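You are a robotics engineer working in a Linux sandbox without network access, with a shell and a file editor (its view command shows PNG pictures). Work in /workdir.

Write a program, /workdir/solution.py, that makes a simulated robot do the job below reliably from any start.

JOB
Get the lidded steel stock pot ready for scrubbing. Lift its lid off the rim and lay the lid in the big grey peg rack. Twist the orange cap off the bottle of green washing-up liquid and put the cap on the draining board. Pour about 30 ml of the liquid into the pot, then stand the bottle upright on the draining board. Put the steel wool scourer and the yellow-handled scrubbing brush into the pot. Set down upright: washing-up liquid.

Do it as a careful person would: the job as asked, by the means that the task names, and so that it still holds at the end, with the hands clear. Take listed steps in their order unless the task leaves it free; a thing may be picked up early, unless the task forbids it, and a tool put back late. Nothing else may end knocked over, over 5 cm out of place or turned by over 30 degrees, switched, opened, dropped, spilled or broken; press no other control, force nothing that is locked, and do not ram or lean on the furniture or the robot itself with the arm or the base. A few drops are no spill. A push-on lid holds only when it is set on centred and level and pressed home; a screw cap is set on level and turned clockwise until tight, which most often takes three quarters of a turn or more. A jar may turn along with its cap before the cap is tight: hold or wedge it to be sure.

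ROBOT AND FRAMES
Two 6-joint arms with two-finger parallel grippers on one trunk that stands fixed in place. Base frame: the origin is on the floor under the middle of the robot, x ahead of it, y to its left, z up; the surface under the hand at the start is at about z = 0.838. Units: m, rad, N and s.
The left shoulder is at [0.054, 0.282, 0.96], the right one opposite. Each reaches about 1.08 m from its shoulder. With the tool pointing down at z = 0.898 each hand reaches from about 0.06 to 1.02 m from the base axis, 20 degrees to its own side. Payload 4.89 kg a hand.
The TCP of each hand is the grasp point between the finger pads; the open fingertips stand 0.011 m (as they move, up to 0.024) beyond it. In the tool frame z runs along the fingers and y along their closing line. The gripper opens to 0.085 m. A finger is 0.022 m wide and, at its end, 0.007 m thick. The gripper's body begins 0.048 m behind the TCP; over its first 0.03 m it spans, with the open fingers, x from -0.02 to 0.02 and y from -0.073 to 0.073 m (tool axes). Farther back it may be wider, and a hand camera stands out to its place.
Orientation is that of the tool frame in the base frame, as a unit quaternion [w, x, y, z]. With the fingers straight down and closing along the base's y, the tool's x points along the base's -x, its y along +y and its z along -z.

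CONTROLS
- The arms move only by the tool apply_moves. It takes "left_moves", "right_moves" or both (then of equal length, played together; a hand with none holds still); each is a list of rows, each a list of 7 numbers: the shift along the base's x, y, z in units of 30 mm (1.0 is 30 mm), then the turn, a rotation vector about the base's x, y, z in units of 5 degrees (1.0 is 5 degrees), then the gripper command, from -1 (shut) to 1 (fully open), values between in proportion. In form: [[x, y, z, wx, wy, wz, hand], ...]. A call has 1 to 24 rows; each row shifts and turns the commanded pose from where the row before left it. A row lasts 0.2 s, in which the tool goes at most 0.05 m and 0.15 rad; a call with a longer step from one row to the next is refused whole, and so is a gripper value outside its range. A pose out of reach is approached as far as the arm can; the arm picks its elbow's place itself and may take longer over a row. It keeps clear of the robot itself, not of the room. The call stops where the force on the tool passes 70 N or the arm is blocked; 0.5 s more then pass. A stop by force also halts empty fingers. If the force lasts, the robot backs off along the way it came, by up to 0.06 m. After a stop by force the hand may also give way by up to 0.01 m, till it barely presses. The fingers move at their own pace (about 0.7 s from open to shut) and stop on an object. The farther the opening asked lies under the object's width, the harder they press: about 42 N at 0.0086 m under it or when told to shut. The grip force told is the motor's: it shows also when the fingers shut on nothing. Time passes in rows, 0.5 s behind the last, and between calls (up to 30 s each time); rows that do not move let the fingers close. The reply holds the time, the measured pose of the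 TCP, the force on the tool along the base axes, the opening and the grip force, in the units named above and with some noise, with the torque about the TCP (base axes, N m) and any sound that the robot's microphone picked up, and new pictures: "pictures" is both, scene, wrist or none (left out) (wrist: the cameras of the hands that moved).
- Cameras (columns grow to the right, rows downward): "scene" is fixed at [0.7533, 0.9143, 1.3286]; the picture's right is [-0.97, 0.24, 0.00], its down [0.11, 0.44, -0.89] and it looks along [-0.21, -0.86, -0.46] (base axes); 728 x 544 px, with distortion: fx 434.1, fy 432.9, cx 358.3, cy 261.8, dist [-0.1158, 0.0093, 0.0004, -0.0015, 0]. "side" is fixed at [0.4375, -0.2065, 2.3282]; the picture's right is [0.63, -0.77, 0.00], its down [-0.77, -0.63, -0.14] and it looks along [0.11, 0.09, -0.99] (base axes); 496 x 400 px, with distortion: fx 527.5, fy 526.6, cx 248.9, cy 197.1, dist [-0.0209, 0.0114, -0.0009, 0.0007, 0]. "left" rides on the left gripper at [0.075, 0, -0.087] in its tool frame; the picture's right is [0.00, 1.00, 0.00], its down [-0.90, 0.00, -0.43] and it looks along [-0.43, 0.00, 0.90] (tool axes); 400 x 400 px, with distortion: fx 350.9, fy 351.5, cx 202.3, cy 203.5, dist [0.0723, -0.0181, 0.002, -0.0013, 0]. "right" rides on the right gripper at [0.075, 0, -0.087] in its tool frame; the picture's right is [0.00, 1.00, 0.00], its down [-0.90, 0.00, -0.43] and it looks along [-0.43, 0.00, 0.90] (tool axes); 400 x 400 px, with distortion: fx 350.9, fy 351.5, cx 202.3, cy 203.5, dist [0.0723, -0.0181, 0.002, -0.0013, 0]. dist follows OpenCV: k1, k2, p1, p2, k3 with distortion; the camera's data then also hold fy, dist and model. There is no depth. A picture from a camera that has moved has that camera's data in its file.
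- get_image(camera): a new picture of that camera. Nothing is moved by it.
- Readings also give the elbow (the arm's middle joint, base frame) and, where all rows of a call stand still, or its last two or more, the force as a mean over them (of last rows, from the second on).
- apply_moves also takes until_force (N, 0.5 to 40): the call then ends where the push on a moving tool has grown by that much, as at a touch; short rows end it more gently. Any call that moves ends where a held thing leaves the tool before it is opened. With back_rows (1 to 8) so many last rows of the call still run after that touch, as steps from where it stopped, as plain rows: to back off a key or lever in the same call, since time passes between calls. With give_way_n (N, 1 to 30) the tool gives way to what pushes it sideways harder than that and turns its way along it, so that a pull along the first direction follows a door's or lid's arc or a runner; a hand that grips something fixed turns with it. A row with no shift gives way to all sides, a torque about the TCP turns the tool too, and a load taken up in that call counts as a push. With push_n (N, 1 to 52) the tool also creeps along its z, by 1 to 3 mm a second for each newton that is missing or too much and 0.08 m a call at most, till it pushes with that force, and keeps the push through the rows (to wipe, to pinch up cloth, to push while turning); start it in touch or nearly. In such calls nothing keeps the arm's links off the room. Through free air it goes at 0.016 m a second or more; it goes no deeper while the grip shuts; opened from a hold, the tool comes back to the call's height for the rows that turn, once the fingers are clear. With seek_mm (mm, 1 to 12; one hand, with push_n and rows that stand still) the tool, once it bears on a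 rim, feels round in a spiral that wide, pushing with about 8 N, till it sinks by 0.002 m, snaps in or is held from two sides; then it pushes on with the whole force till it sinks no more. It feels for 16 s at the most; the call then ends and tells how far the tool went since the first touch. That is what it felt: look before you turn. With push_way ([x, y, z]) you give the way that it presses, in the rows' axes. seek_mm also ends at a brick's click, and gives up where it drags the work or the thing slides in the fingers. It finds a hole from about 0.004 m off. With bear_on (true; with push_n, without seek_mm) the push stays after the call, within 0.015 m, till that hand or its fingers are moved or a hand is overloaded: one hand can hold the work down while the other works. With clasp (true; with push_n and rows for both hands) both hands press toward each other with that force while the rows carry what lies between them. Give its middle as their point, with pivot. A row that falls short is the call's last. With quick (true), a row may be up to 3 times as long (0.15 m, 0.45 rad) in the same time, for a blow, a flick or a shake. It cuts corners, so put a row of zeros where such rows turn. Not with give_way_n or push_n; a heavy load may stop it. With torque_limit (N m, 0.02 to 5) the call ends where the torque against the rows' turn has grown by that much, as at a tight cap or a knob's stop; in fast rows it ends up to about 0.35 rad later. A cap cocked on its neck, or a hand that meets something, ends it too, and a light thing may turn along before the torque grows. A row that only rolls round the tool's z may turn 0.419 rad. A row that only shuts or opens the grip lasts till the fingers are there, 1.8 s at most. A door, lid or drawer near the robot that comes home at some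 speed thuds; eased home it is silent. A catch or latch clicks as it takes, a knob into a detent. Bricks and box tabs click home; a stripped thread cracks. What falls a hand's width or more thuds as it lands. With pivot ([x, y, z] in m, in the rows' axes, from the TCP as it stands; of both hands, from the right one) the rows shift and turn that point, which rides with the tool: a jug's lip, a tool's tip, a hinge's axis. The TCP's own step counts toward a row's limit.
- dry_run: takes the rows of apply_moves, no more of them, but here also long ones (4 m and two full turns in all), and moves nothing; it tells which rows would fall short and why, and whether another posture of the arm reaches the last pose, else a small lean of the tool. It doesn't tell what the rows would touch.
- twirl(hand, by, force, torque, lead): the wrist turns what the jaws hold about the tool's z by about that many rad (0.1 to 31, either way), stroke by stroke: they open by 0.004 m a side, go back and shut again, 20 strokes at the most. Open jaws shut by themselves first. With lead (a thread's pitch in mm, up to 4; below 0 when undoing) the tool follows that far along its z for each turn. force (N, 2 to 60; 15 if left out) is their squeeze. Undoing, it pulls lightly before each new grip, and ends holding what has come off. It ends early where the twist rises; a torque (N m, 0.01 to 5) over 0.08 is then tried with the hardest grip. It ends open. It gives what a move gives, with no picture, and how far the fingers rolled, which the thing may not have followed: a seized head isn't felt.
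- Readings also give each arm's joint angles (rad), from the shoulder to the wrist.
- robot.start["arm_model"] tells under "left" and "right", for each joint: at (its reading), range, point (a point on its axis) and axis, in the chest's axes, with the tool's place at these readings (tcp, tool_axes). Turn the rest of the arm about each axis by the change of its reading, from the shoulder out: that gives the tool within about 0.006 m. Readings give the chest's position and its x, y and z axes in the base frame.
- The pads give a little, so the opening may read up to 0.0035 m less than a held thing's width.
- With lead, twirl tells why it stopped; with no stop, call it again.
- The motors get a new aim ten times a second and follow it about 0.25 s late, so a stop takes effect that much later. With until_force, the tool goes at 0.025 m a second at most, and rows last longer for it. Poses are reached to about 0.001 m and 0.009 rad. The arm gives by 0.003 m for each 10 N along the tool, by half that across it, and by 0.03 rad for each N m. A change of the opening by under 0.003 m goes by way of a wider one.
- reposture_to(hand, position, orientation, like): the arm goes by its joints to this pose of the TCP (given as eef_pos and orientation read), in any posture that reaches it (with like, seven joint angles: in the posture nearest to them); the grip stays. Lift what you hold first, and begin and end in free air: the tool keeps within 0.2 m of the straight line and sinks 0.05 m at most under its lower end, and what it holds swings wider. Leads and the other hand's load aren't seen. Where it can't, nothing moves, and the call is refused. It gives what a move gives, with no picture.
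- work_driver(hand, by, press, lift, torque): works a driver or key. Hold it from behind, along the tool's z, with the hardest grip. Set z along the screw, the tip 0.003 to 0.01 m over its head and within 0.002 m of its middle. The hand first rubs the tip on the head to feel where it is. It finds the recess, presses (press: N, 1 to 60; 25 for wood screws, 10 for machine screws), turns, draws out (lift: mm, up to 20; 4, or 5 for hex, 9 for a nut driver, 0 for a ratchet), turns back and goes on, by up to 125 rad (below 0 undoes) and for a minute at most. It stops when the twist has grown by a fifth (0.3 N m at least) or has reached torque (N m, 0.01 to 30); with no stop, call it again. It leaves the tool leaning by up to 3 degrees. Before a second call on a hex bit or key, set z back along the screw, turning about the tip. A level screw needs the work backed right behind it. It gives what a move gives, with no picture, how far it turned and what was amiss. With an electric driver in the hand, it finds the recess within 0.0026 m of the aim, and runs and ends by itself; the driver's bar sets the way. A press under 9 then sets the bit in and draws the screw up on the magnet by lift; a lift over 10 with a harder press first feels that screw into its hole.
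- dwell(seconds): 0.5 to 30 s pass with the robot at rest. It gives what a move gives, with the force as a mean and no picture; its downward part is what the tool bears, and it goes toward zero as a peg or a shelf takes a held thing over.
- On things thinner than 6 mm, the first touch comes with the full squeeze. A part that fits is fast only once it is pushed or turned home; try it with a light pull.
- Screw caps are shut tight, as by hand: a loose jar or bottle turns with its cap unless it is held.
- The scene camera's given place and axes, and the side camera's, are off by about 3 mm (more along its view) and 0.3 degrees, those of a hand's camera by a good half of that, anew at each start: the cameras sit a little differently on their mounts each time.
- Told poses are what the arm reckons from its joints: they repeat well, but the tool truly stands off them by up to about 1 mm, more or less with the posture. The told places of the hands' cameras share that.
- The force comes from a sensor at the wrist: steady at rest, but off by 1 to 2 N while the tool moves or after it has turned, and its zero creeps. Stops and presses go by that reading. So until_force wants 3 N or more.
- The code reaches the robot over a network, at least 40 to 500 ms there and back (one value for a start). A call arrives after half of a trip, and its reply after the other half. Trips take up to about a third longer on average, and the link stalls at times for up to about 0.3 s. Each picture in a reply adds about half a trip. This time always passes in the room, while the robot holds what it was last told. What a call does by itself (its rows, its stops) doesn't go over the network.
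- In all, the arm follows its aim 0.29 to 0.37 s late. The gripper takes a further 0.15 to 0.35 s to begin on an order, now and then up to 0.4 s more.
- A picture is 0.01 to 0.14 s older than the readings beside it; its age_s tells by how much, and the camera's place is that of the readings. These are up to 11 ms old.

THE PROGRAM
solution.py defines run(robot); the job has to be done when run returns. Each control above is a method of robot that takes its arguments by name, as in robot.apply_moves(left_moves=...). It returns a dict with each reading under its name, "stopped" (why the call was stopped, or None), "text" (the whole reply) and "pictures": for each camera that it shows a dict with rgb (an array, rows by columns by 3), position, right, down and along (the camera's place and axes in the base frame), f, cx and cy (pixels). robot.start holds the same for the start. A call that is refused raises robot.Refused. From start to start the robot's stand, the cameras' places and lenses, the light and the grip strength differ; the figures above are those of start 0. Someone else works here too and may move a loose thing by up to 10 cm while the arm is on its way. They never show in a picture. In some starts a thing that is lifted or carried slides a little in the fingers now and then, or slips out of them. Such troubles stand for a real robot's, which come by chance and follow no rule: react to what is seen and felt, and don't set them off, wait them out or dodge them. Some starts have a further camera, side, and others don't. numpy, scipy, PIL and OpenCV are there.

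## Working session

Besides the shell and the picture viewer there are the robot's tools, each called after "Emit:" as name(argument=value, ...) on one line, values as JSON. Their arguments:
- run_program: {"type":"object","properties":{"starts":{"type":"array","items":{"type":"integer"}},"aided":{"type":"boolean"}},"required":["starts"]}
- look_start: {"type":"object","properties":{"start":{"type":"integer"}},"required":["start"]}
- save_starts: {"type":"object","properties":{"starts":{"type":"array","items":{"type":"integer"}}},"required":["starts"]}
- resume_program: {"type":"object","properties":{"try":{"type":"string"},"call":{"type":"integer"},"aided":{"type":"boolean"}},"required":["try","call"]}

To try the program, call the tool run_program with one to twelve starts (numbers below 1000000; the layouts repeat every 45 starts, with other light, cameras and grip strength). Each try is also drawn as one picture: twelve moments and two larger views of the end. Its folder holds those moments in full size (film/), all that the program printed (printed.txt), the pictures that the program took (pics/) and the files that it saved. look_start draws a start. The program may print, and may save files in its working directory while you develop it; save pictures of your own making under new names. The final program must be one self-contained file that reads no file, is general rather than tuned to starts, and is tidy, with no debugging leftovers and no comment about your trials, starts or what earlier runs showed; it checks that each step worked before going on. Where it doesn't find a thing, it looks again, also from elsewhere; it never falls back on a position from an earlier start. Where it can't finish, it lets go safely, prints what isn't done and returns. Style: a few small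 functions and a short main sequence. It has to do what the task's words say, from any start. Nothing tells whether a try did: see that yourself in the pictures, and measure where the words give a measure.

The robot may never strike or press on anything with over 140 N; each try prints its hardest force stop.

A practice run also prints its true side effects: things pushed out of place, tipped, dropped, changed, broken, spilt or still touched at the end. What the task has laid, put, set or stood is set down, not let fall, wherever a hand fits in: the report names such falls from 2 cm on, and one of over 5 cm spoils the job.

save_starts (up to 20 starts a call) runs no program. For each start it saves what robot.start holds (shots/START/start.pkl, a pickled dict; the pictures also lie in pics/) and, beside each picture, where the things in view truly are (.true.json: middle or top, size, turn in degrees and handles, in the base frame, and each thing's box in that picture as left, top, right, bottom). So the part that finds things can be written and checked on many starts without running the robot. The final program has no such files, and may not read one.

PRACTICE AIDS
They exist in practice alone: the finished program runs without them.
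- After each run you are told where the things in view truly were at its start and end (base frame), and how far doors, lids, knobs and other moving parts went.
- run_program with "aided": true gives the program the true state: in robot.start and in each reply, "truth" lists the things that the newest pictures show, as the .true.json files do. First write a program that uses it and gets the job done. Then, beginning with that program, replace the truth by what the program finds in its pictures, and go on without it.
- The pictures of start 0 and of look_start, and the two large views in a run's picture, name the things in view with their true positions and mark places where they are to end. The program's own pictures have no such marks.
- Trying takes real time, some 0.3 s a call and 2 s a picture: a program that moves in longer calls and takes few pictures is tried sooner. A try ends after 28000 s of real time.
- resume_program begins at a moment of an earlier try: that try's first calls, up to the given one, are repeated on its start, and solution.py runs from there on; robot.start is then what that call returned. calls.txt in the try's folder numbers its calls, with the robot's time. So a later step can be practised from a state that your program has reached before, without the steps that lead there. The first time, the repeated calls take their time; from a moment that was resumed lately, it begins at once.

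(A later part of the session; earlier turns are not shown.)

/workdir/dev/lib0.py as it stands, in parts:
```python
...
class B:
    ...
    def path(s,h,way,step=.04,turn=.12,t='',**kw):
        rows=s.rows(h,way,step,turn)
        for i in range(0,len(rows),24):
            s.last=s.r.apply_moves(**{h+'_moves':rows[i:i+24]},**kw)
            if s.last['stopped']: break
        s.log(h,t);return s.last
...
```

View /tmp/sheet.png

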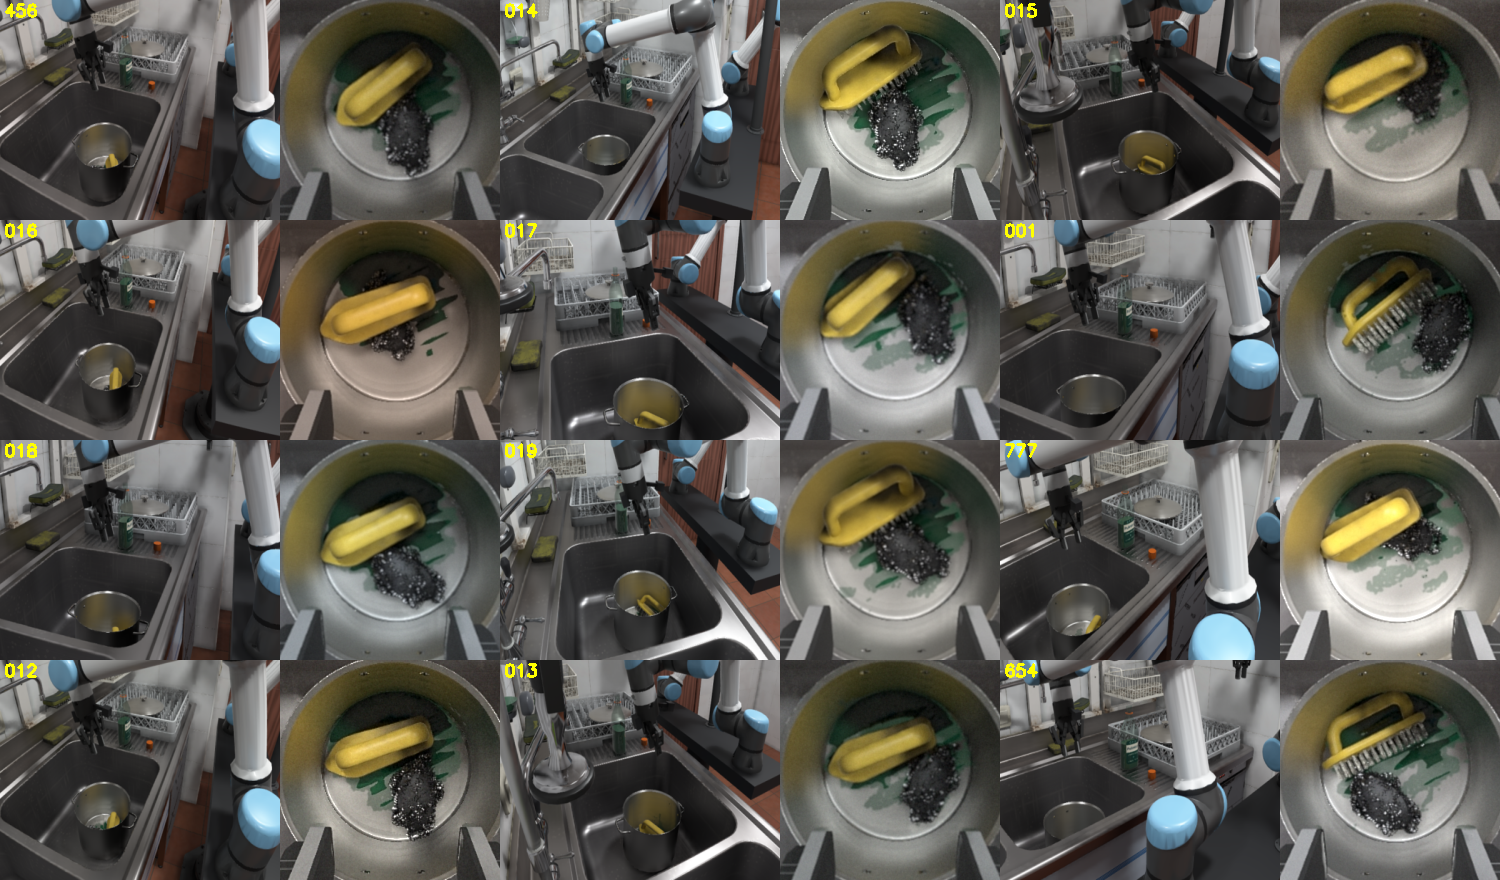

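View /workdir/runs/029_start500001/film.png

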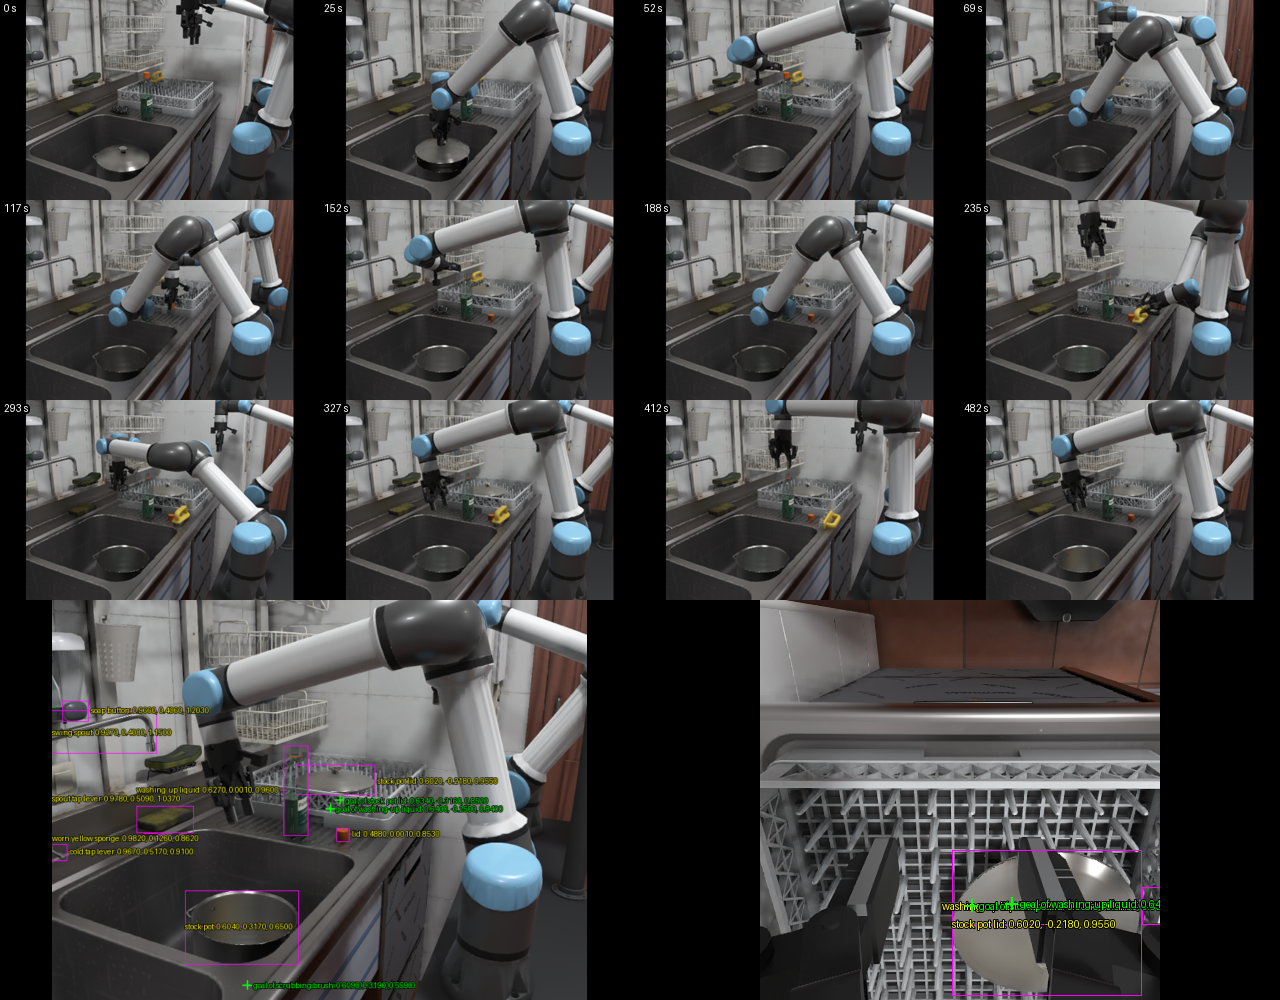

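View /workdir/runs/029_start987654/film.png

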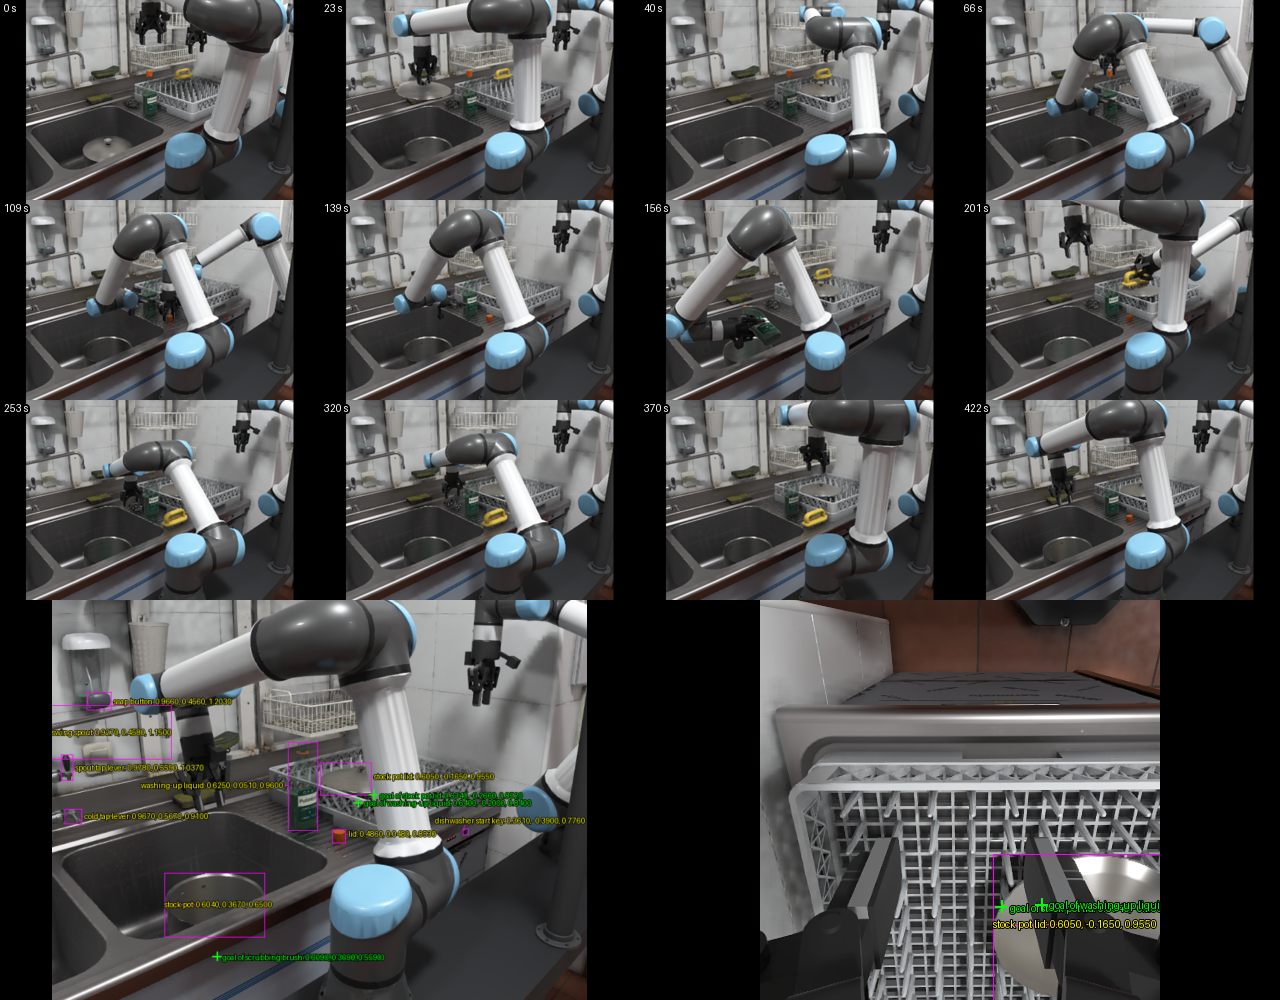

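```bash
cd /workdir/runs; for s in 500001 987654; do echo == $s; wc -l 029_start$s/calls.txt; tail -n 70 029_start$s/calls.txt | cut -c1-220; ls 029_start$s/pics | tail -n 40; done
```

```text
== 500001
227 029_start500001/calls.txt
158 336.8 s get_image
159 341.3 s apply_moves
160 342.5 s apply_moves
161 342.7 s get_image
162 346.7 s apply_moves
163 348.0 s apply_moves
164 348.2 s get_image
165 355.6 s apply_moves
166 357.6 s apply_moves
167 360.2 s apply_moves
168 361.9 s dwell
169 363.1 s apply_moves
170 364.8 s dwell
171 366.8 s apply_moves
172 372.3 s apply_moves
173 373.4 s apply_moves
174 376.8 s apply_moves
175 378.5 s apply_moves
176 380.2 s apply_moves
177 380.4 s get_image
178 382.3 s apply_moves
179 385.7 s apply_moves
180 387.2 s apply_moves
181 387.4 s get_image
182 389.1 s apply_moves
183 390.7 s apply_moves
184 392.0 s apply_moves
185 392.2 s get_image
186 393.8 s apply_moves
187 395.5 s apply_moves
188 397.0 s apply_moves
189 397.2 s get_image
190 398.8 s apply_moves
191 400.5 s apply_moves
192 401.8 s apply_moves
193 402.1 s get_image
194 403.9 s dwell
195 405.1 s apply_moves
196 406.8 s dwell
197 412.4 s apply_moves
198 415.7 s apply_moves
199 417.4 s apply_moves
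200 419.2 s apply_moves
201 419.4 s get_image
202 423.6 s apply_moves
203 426.9 s apply_moves
204 428.4 s apply_moves
205 428.7 s get_image
206 433.5 s apply_moves
207 434.9 s apply_moves
208 435.1 s get_image
209 438.4 s apply_moves
210 439.8 s apply_moves
211 440.0 s get_image
212 447.0 s apply_moves
213 449.1 s apply_moves
214 451.9 s apply_moves
215 452.1 s get_image
216 455.1 s apply_moves
217 457.0 s apply_moves
218 462.7 s apply_moves
219 468.5 s apply_moves
220 469.7 s apply_moves
221 471.7 s apply_moves
222 473.0 s apply_moves
223 475.1 s apply_moves
224 477.5 s apply_moves
225 480.0 s apply_moves
226 481.8 s apply_moves
227 482.0 s get_image
157_left.json
157_left.png
160_left.json
160_left.png
162_left.json
162_left.png
170_scene.json
170_scene.png
183_left.json
183_left.png
186_left.json
186_left.png
190_left.json
190_left.png
193_left.json
193_left.png
197_left.json
197_left.png
211_left.json
211_left.png
216_left.json
216_left.png
220_left.json
220_left.png
224_left.json
224_left.png
228_left.json
228_left.png
237_left.json
237_left.png
241_left.json
241_left.png
245_left.json
245_left.png
248_left.json
248_left.png
252_scene.json
252_scene.png
265_left.json
265_left.png
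== 987654
217 029_start987654/calls.txt
148 277.4 s get_image
149 280.3 s apply_moves
150 281.2 s apply_moves
151 281.3 s get_image
152 285.3 s apply_moves
153 287.4 s apply_moves
154 287.5 s get_image
155 290.0 s apply_moves
156 291.3 s apply_moves
157 292.6 s apply_moves
158 292.7 s get_image
159 295.9 s apply_moves
160 299.0 s apply_moves
161 303.7 s apply_moves
162 306.4 s apply_moves
163 307.5 s apply_moves
164 309.6 s apply_moves
165 312.7 s apply_moves
166 312.8 s get_image
167 314.8 s apply_moves
168 314.9 s get_image
169 317.4 s apply_moves
170 317.5 s get_image
171 319.7 s apply_moves
172 323.7 s apply_moves
173 324.7 s apply_moves
174 326.6 s apply_moves
175 329.1 s apply_moves
176 330.8 s apply_moves
177 331.0 s get_image
178 334.3 s apply_moves
179 336.9 s apply_moves
180 342.4 s apply_moves
181 347.9 s apply_moves
182 350.6 s apply_moves
183 352.1 s apply_moves
184 353.2 s apply_moves
185 355.1 s apply_moves
186 357.4 s apply_moves
187 359.1 s apply_moves
188 360.6 s apply_moves
189 360.7 s get_image
190 362.6 s apply_moves
191 362.7 s get_image
192 367.1 s apply_moves
193 370.2 s apply_moves
194 371.5 s apply_moves
195 371.6 s get_image
196 374.9 s apply_moves
197 375.8 s apply_moves
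198 375.9 s get_image
199 379.7 s apply_moves
200 380.8 s apply_moves
201 380.9 s get_image
202 388.1 s apply_moves
203 390.0 s apply_moves
204 392.5 s apply_moves
205 392.6 s get_image
206 396.1 s apply_moves
207 398.6 s apply_moves
208 404.1 s apply_moves
209 409.6 s apply_moves
210 410.8 s apply_moves
211 412.3 s apply_moves
212 413.4 s apply_moves
213 415.3 s apply_moves
214 417.2 s apply_moves
215 419.7 s apply_moves
216 421.4 s apply_moves
217 421.5 s get_image
150_left.json
150_left.png
153_left.json
153_left.png
158_left.json
158_left.png
160_left.json
160_left.png
162_left.json
162_left.png
178_left.json
178_left.png
181_left.json
181_left.png
185_left.json
185_left.png
189_left.json
189_left.png
198_left.json
198_left.png
200_left.json
200_left.png
202_left.json
202_left.png
210_scene.json
210_scene.png
223_left.json
223_left.png
225_left.json
225_left.png
230_left.json
230_left.png
233_left.json
233_left.png
236_left.json
236_left.png
241_scene.json
241_scene.png
254_left.json
254_left.png
```

```bash
cd /workdir/runs; python - <<'E'
import cv2, numpy as np, glob, os
def sheet(run, lo, hi, out):
    ims=[]
    for p in sorted(glob.glob(f'{run}/pics/*.png')):
        n=int(os.path.basename(p)[:3])
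        if lo<=n<=hi:
            im=cv2.imread(p); im=cv2.resize(im,(300,300))
            cv2.putText(im,os.path.basename(p)[:-4],(4,18),0,0.6,(0,255,255),2); ims.append(im)
    while len(ims)%5: ims.append(np.zeros((300,300,3),np.uint8))
    cv2.imwrite(out,np.vstack([np.hstack(ims[i:i+5]) for i in range(0,len(ims),5)]))
sheet('029_start500001',186,252,'/tmp/a.png')
sheet('029_start987654',150,210,'/tmp/b.png')
E
sed -n 120,150p 029_start987654/calls.txt; grep -n "not in the fingers" -B14 -A10 ../solution.py
```

```text
120 226.4 s apply_moves
121 227.8 s apply_moves
122 229.3 s apply_moves
123 229.4 s get_image
124 234.2 s apply_moves
125 236.3 s apply_moves
126 236.4 s get_image
127 239.4 s apply_moves
128 240.8 s apply_moves
129 242.1 s apply_moves
130 242.2 s get_image
131 244.7 s apply_moves
132 244.8 s get_image
133 246.6 s apply_moves
134 246.7 s get_image
135 248.5 s apply_moves
136 252.6 s apply_moves
137 253.5 s apply_moves
138 255.8 s apply_moves
139 257.4 s dwell
140 258.2 s apply_moves
141 259.9 s dwell
142 262.4 s apply_moves
143 267.6 s apply_moves
144 269.5 s apply_moves
145 273.3 s apply_moves
146 275.6 s apply_moves
147 277.3 s apply_moves
148 277.4 s get_image
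149 280.3 s apply_moves
150 281.2 s apply_moves
327-        profile = [(-0.002, tip), (0.012, tip), (0.04, -0.03), (-0.008, -0.03)]
328-        fingers = [self.pose.place([[x, side * (gap / 2 + y), z] for x in (-0.013, 0.013) for y, z in profile])
329-                   for side in (-1, 1)]
330-        return View(self.robot.get_image(camera=self.side)["pictures"][self.side], fingers)
331-
332-    def play(self, steps, **options):
333-        """Play steps of shift (m) and turn (degrees). Returns why the robot stopped early, or None."""
334-        units, grip = np.repeat([0.03, 5], 3), 2 * self.opening / WIDE_OPEN - 1
335-        rows = [[*(step / units).tolist(), grip] for step in steps]
336-        for first in range(0, len(rows), 24):
337-            self.reply = self.robot.apply_moves(**{f"{self.side}_moves": rows[first:first + 24]}, **options)
338-            if self.reply["stopped"]:
339-                break
340-        if self.load and not self.holding():
341:            raise Trouble(f"the {self.load.name} is not in the fingers")
342-        return self.reply["stopped"]
343-
344-    def steps_to(self, goal, pace):
345-        shift = goal.at - self.pose.at
346-        spin = Rotation.from_matrix(goal.axes @ self.pose.axes.T).as_rotvec(degrees=True)
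347-        count = int(max(np.linalg.norm(shift) / pace, np.linalg.norm(spin) / 8)) + 1
348-        return [np.r_[shift, spin] / count] * count
349-
350-    def expect(self, goal, slack):
351-        if np.linalg.norm(goal.at - self.pose.at) > slack:
```

View /tmp/a.png

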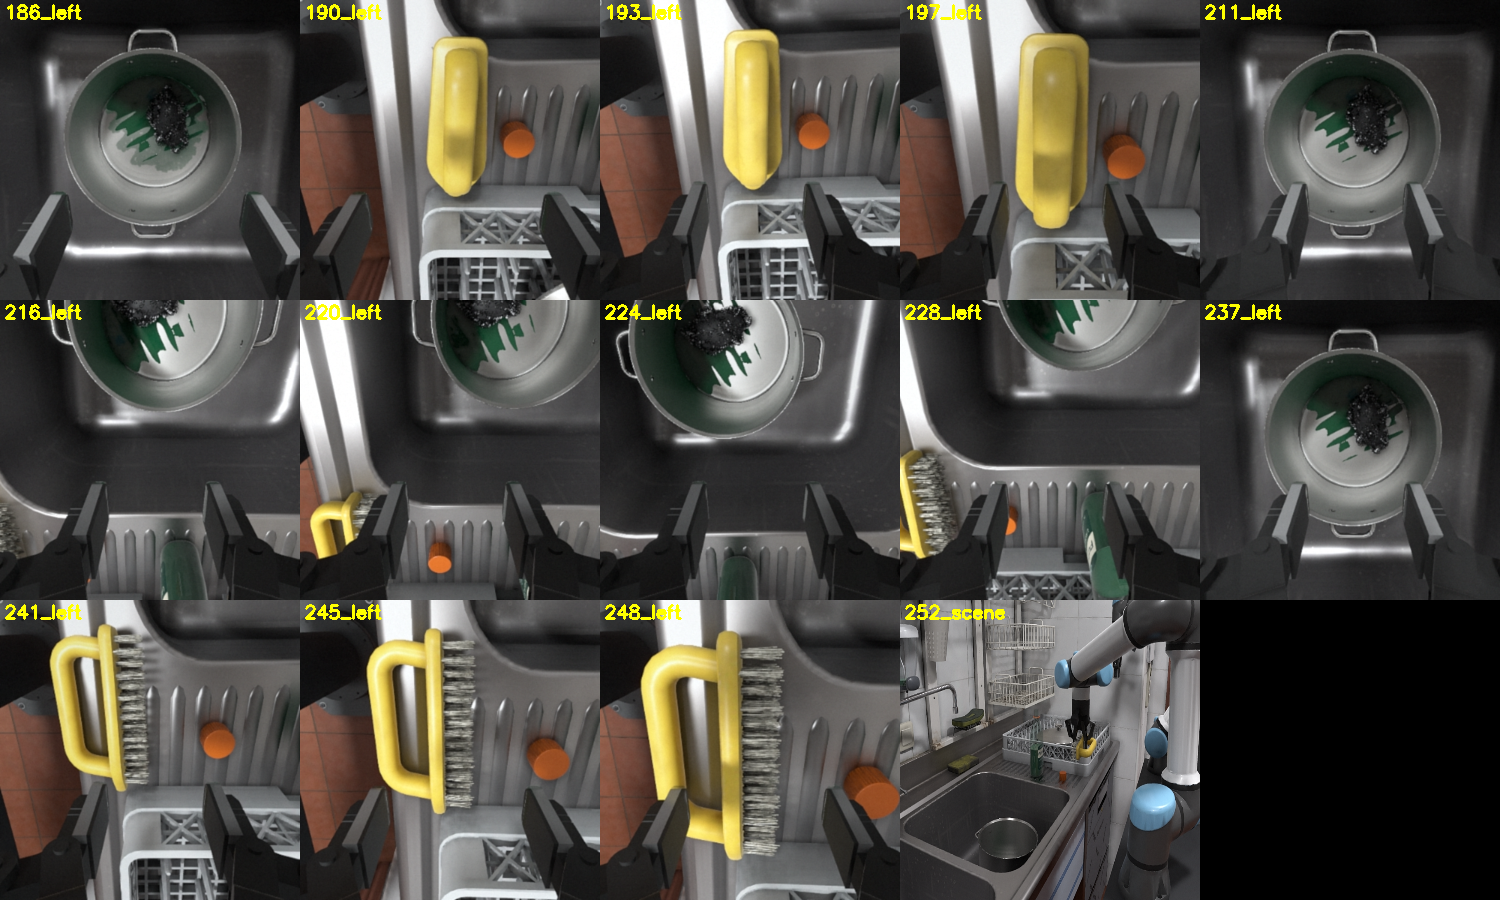

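View /tmp/b.png

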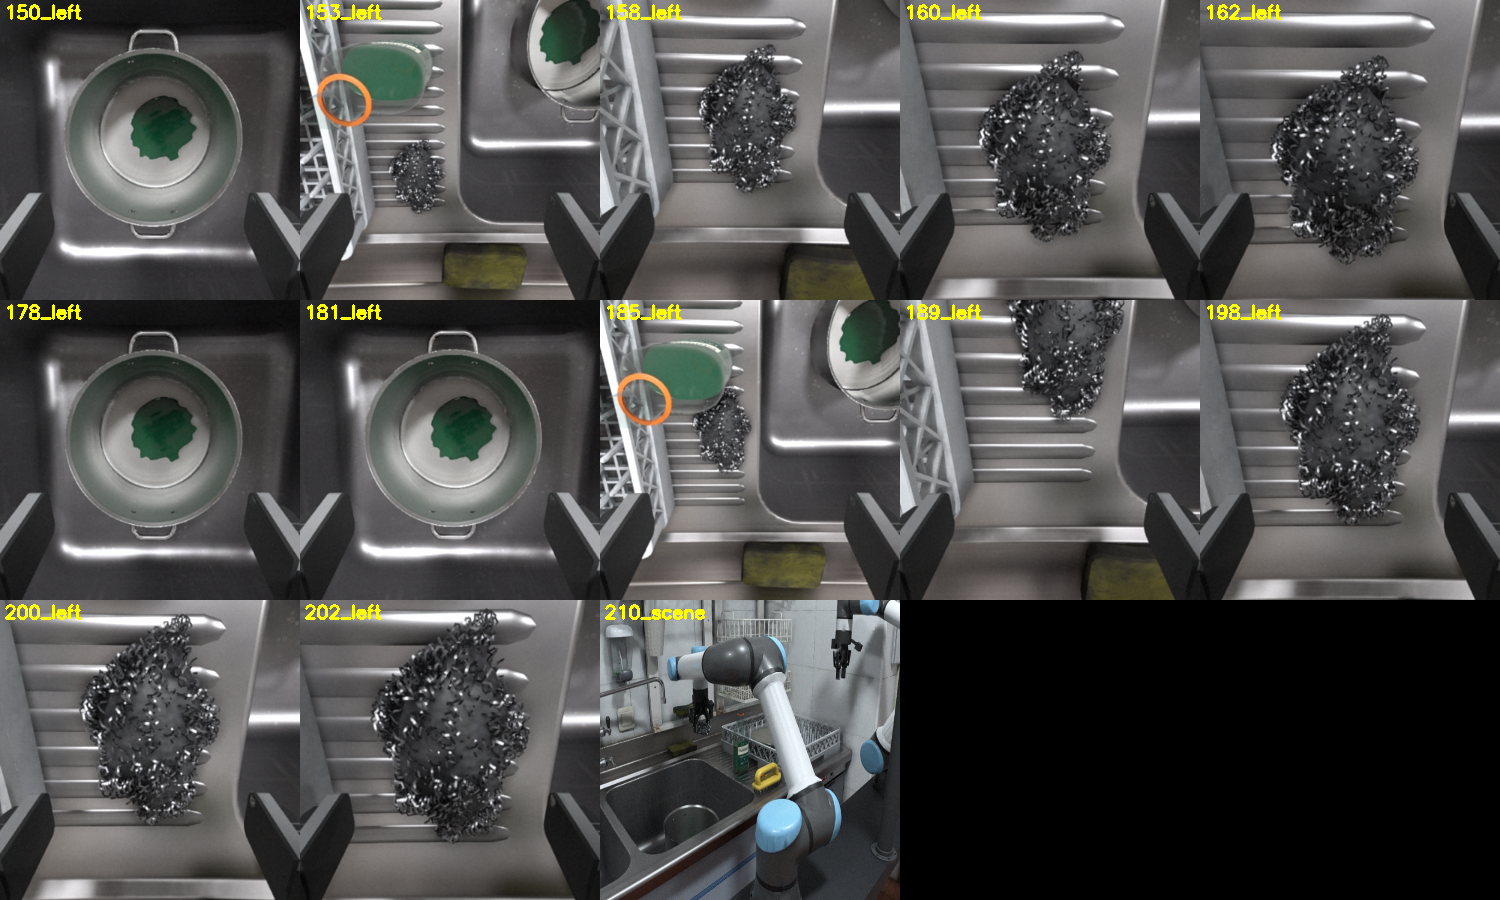

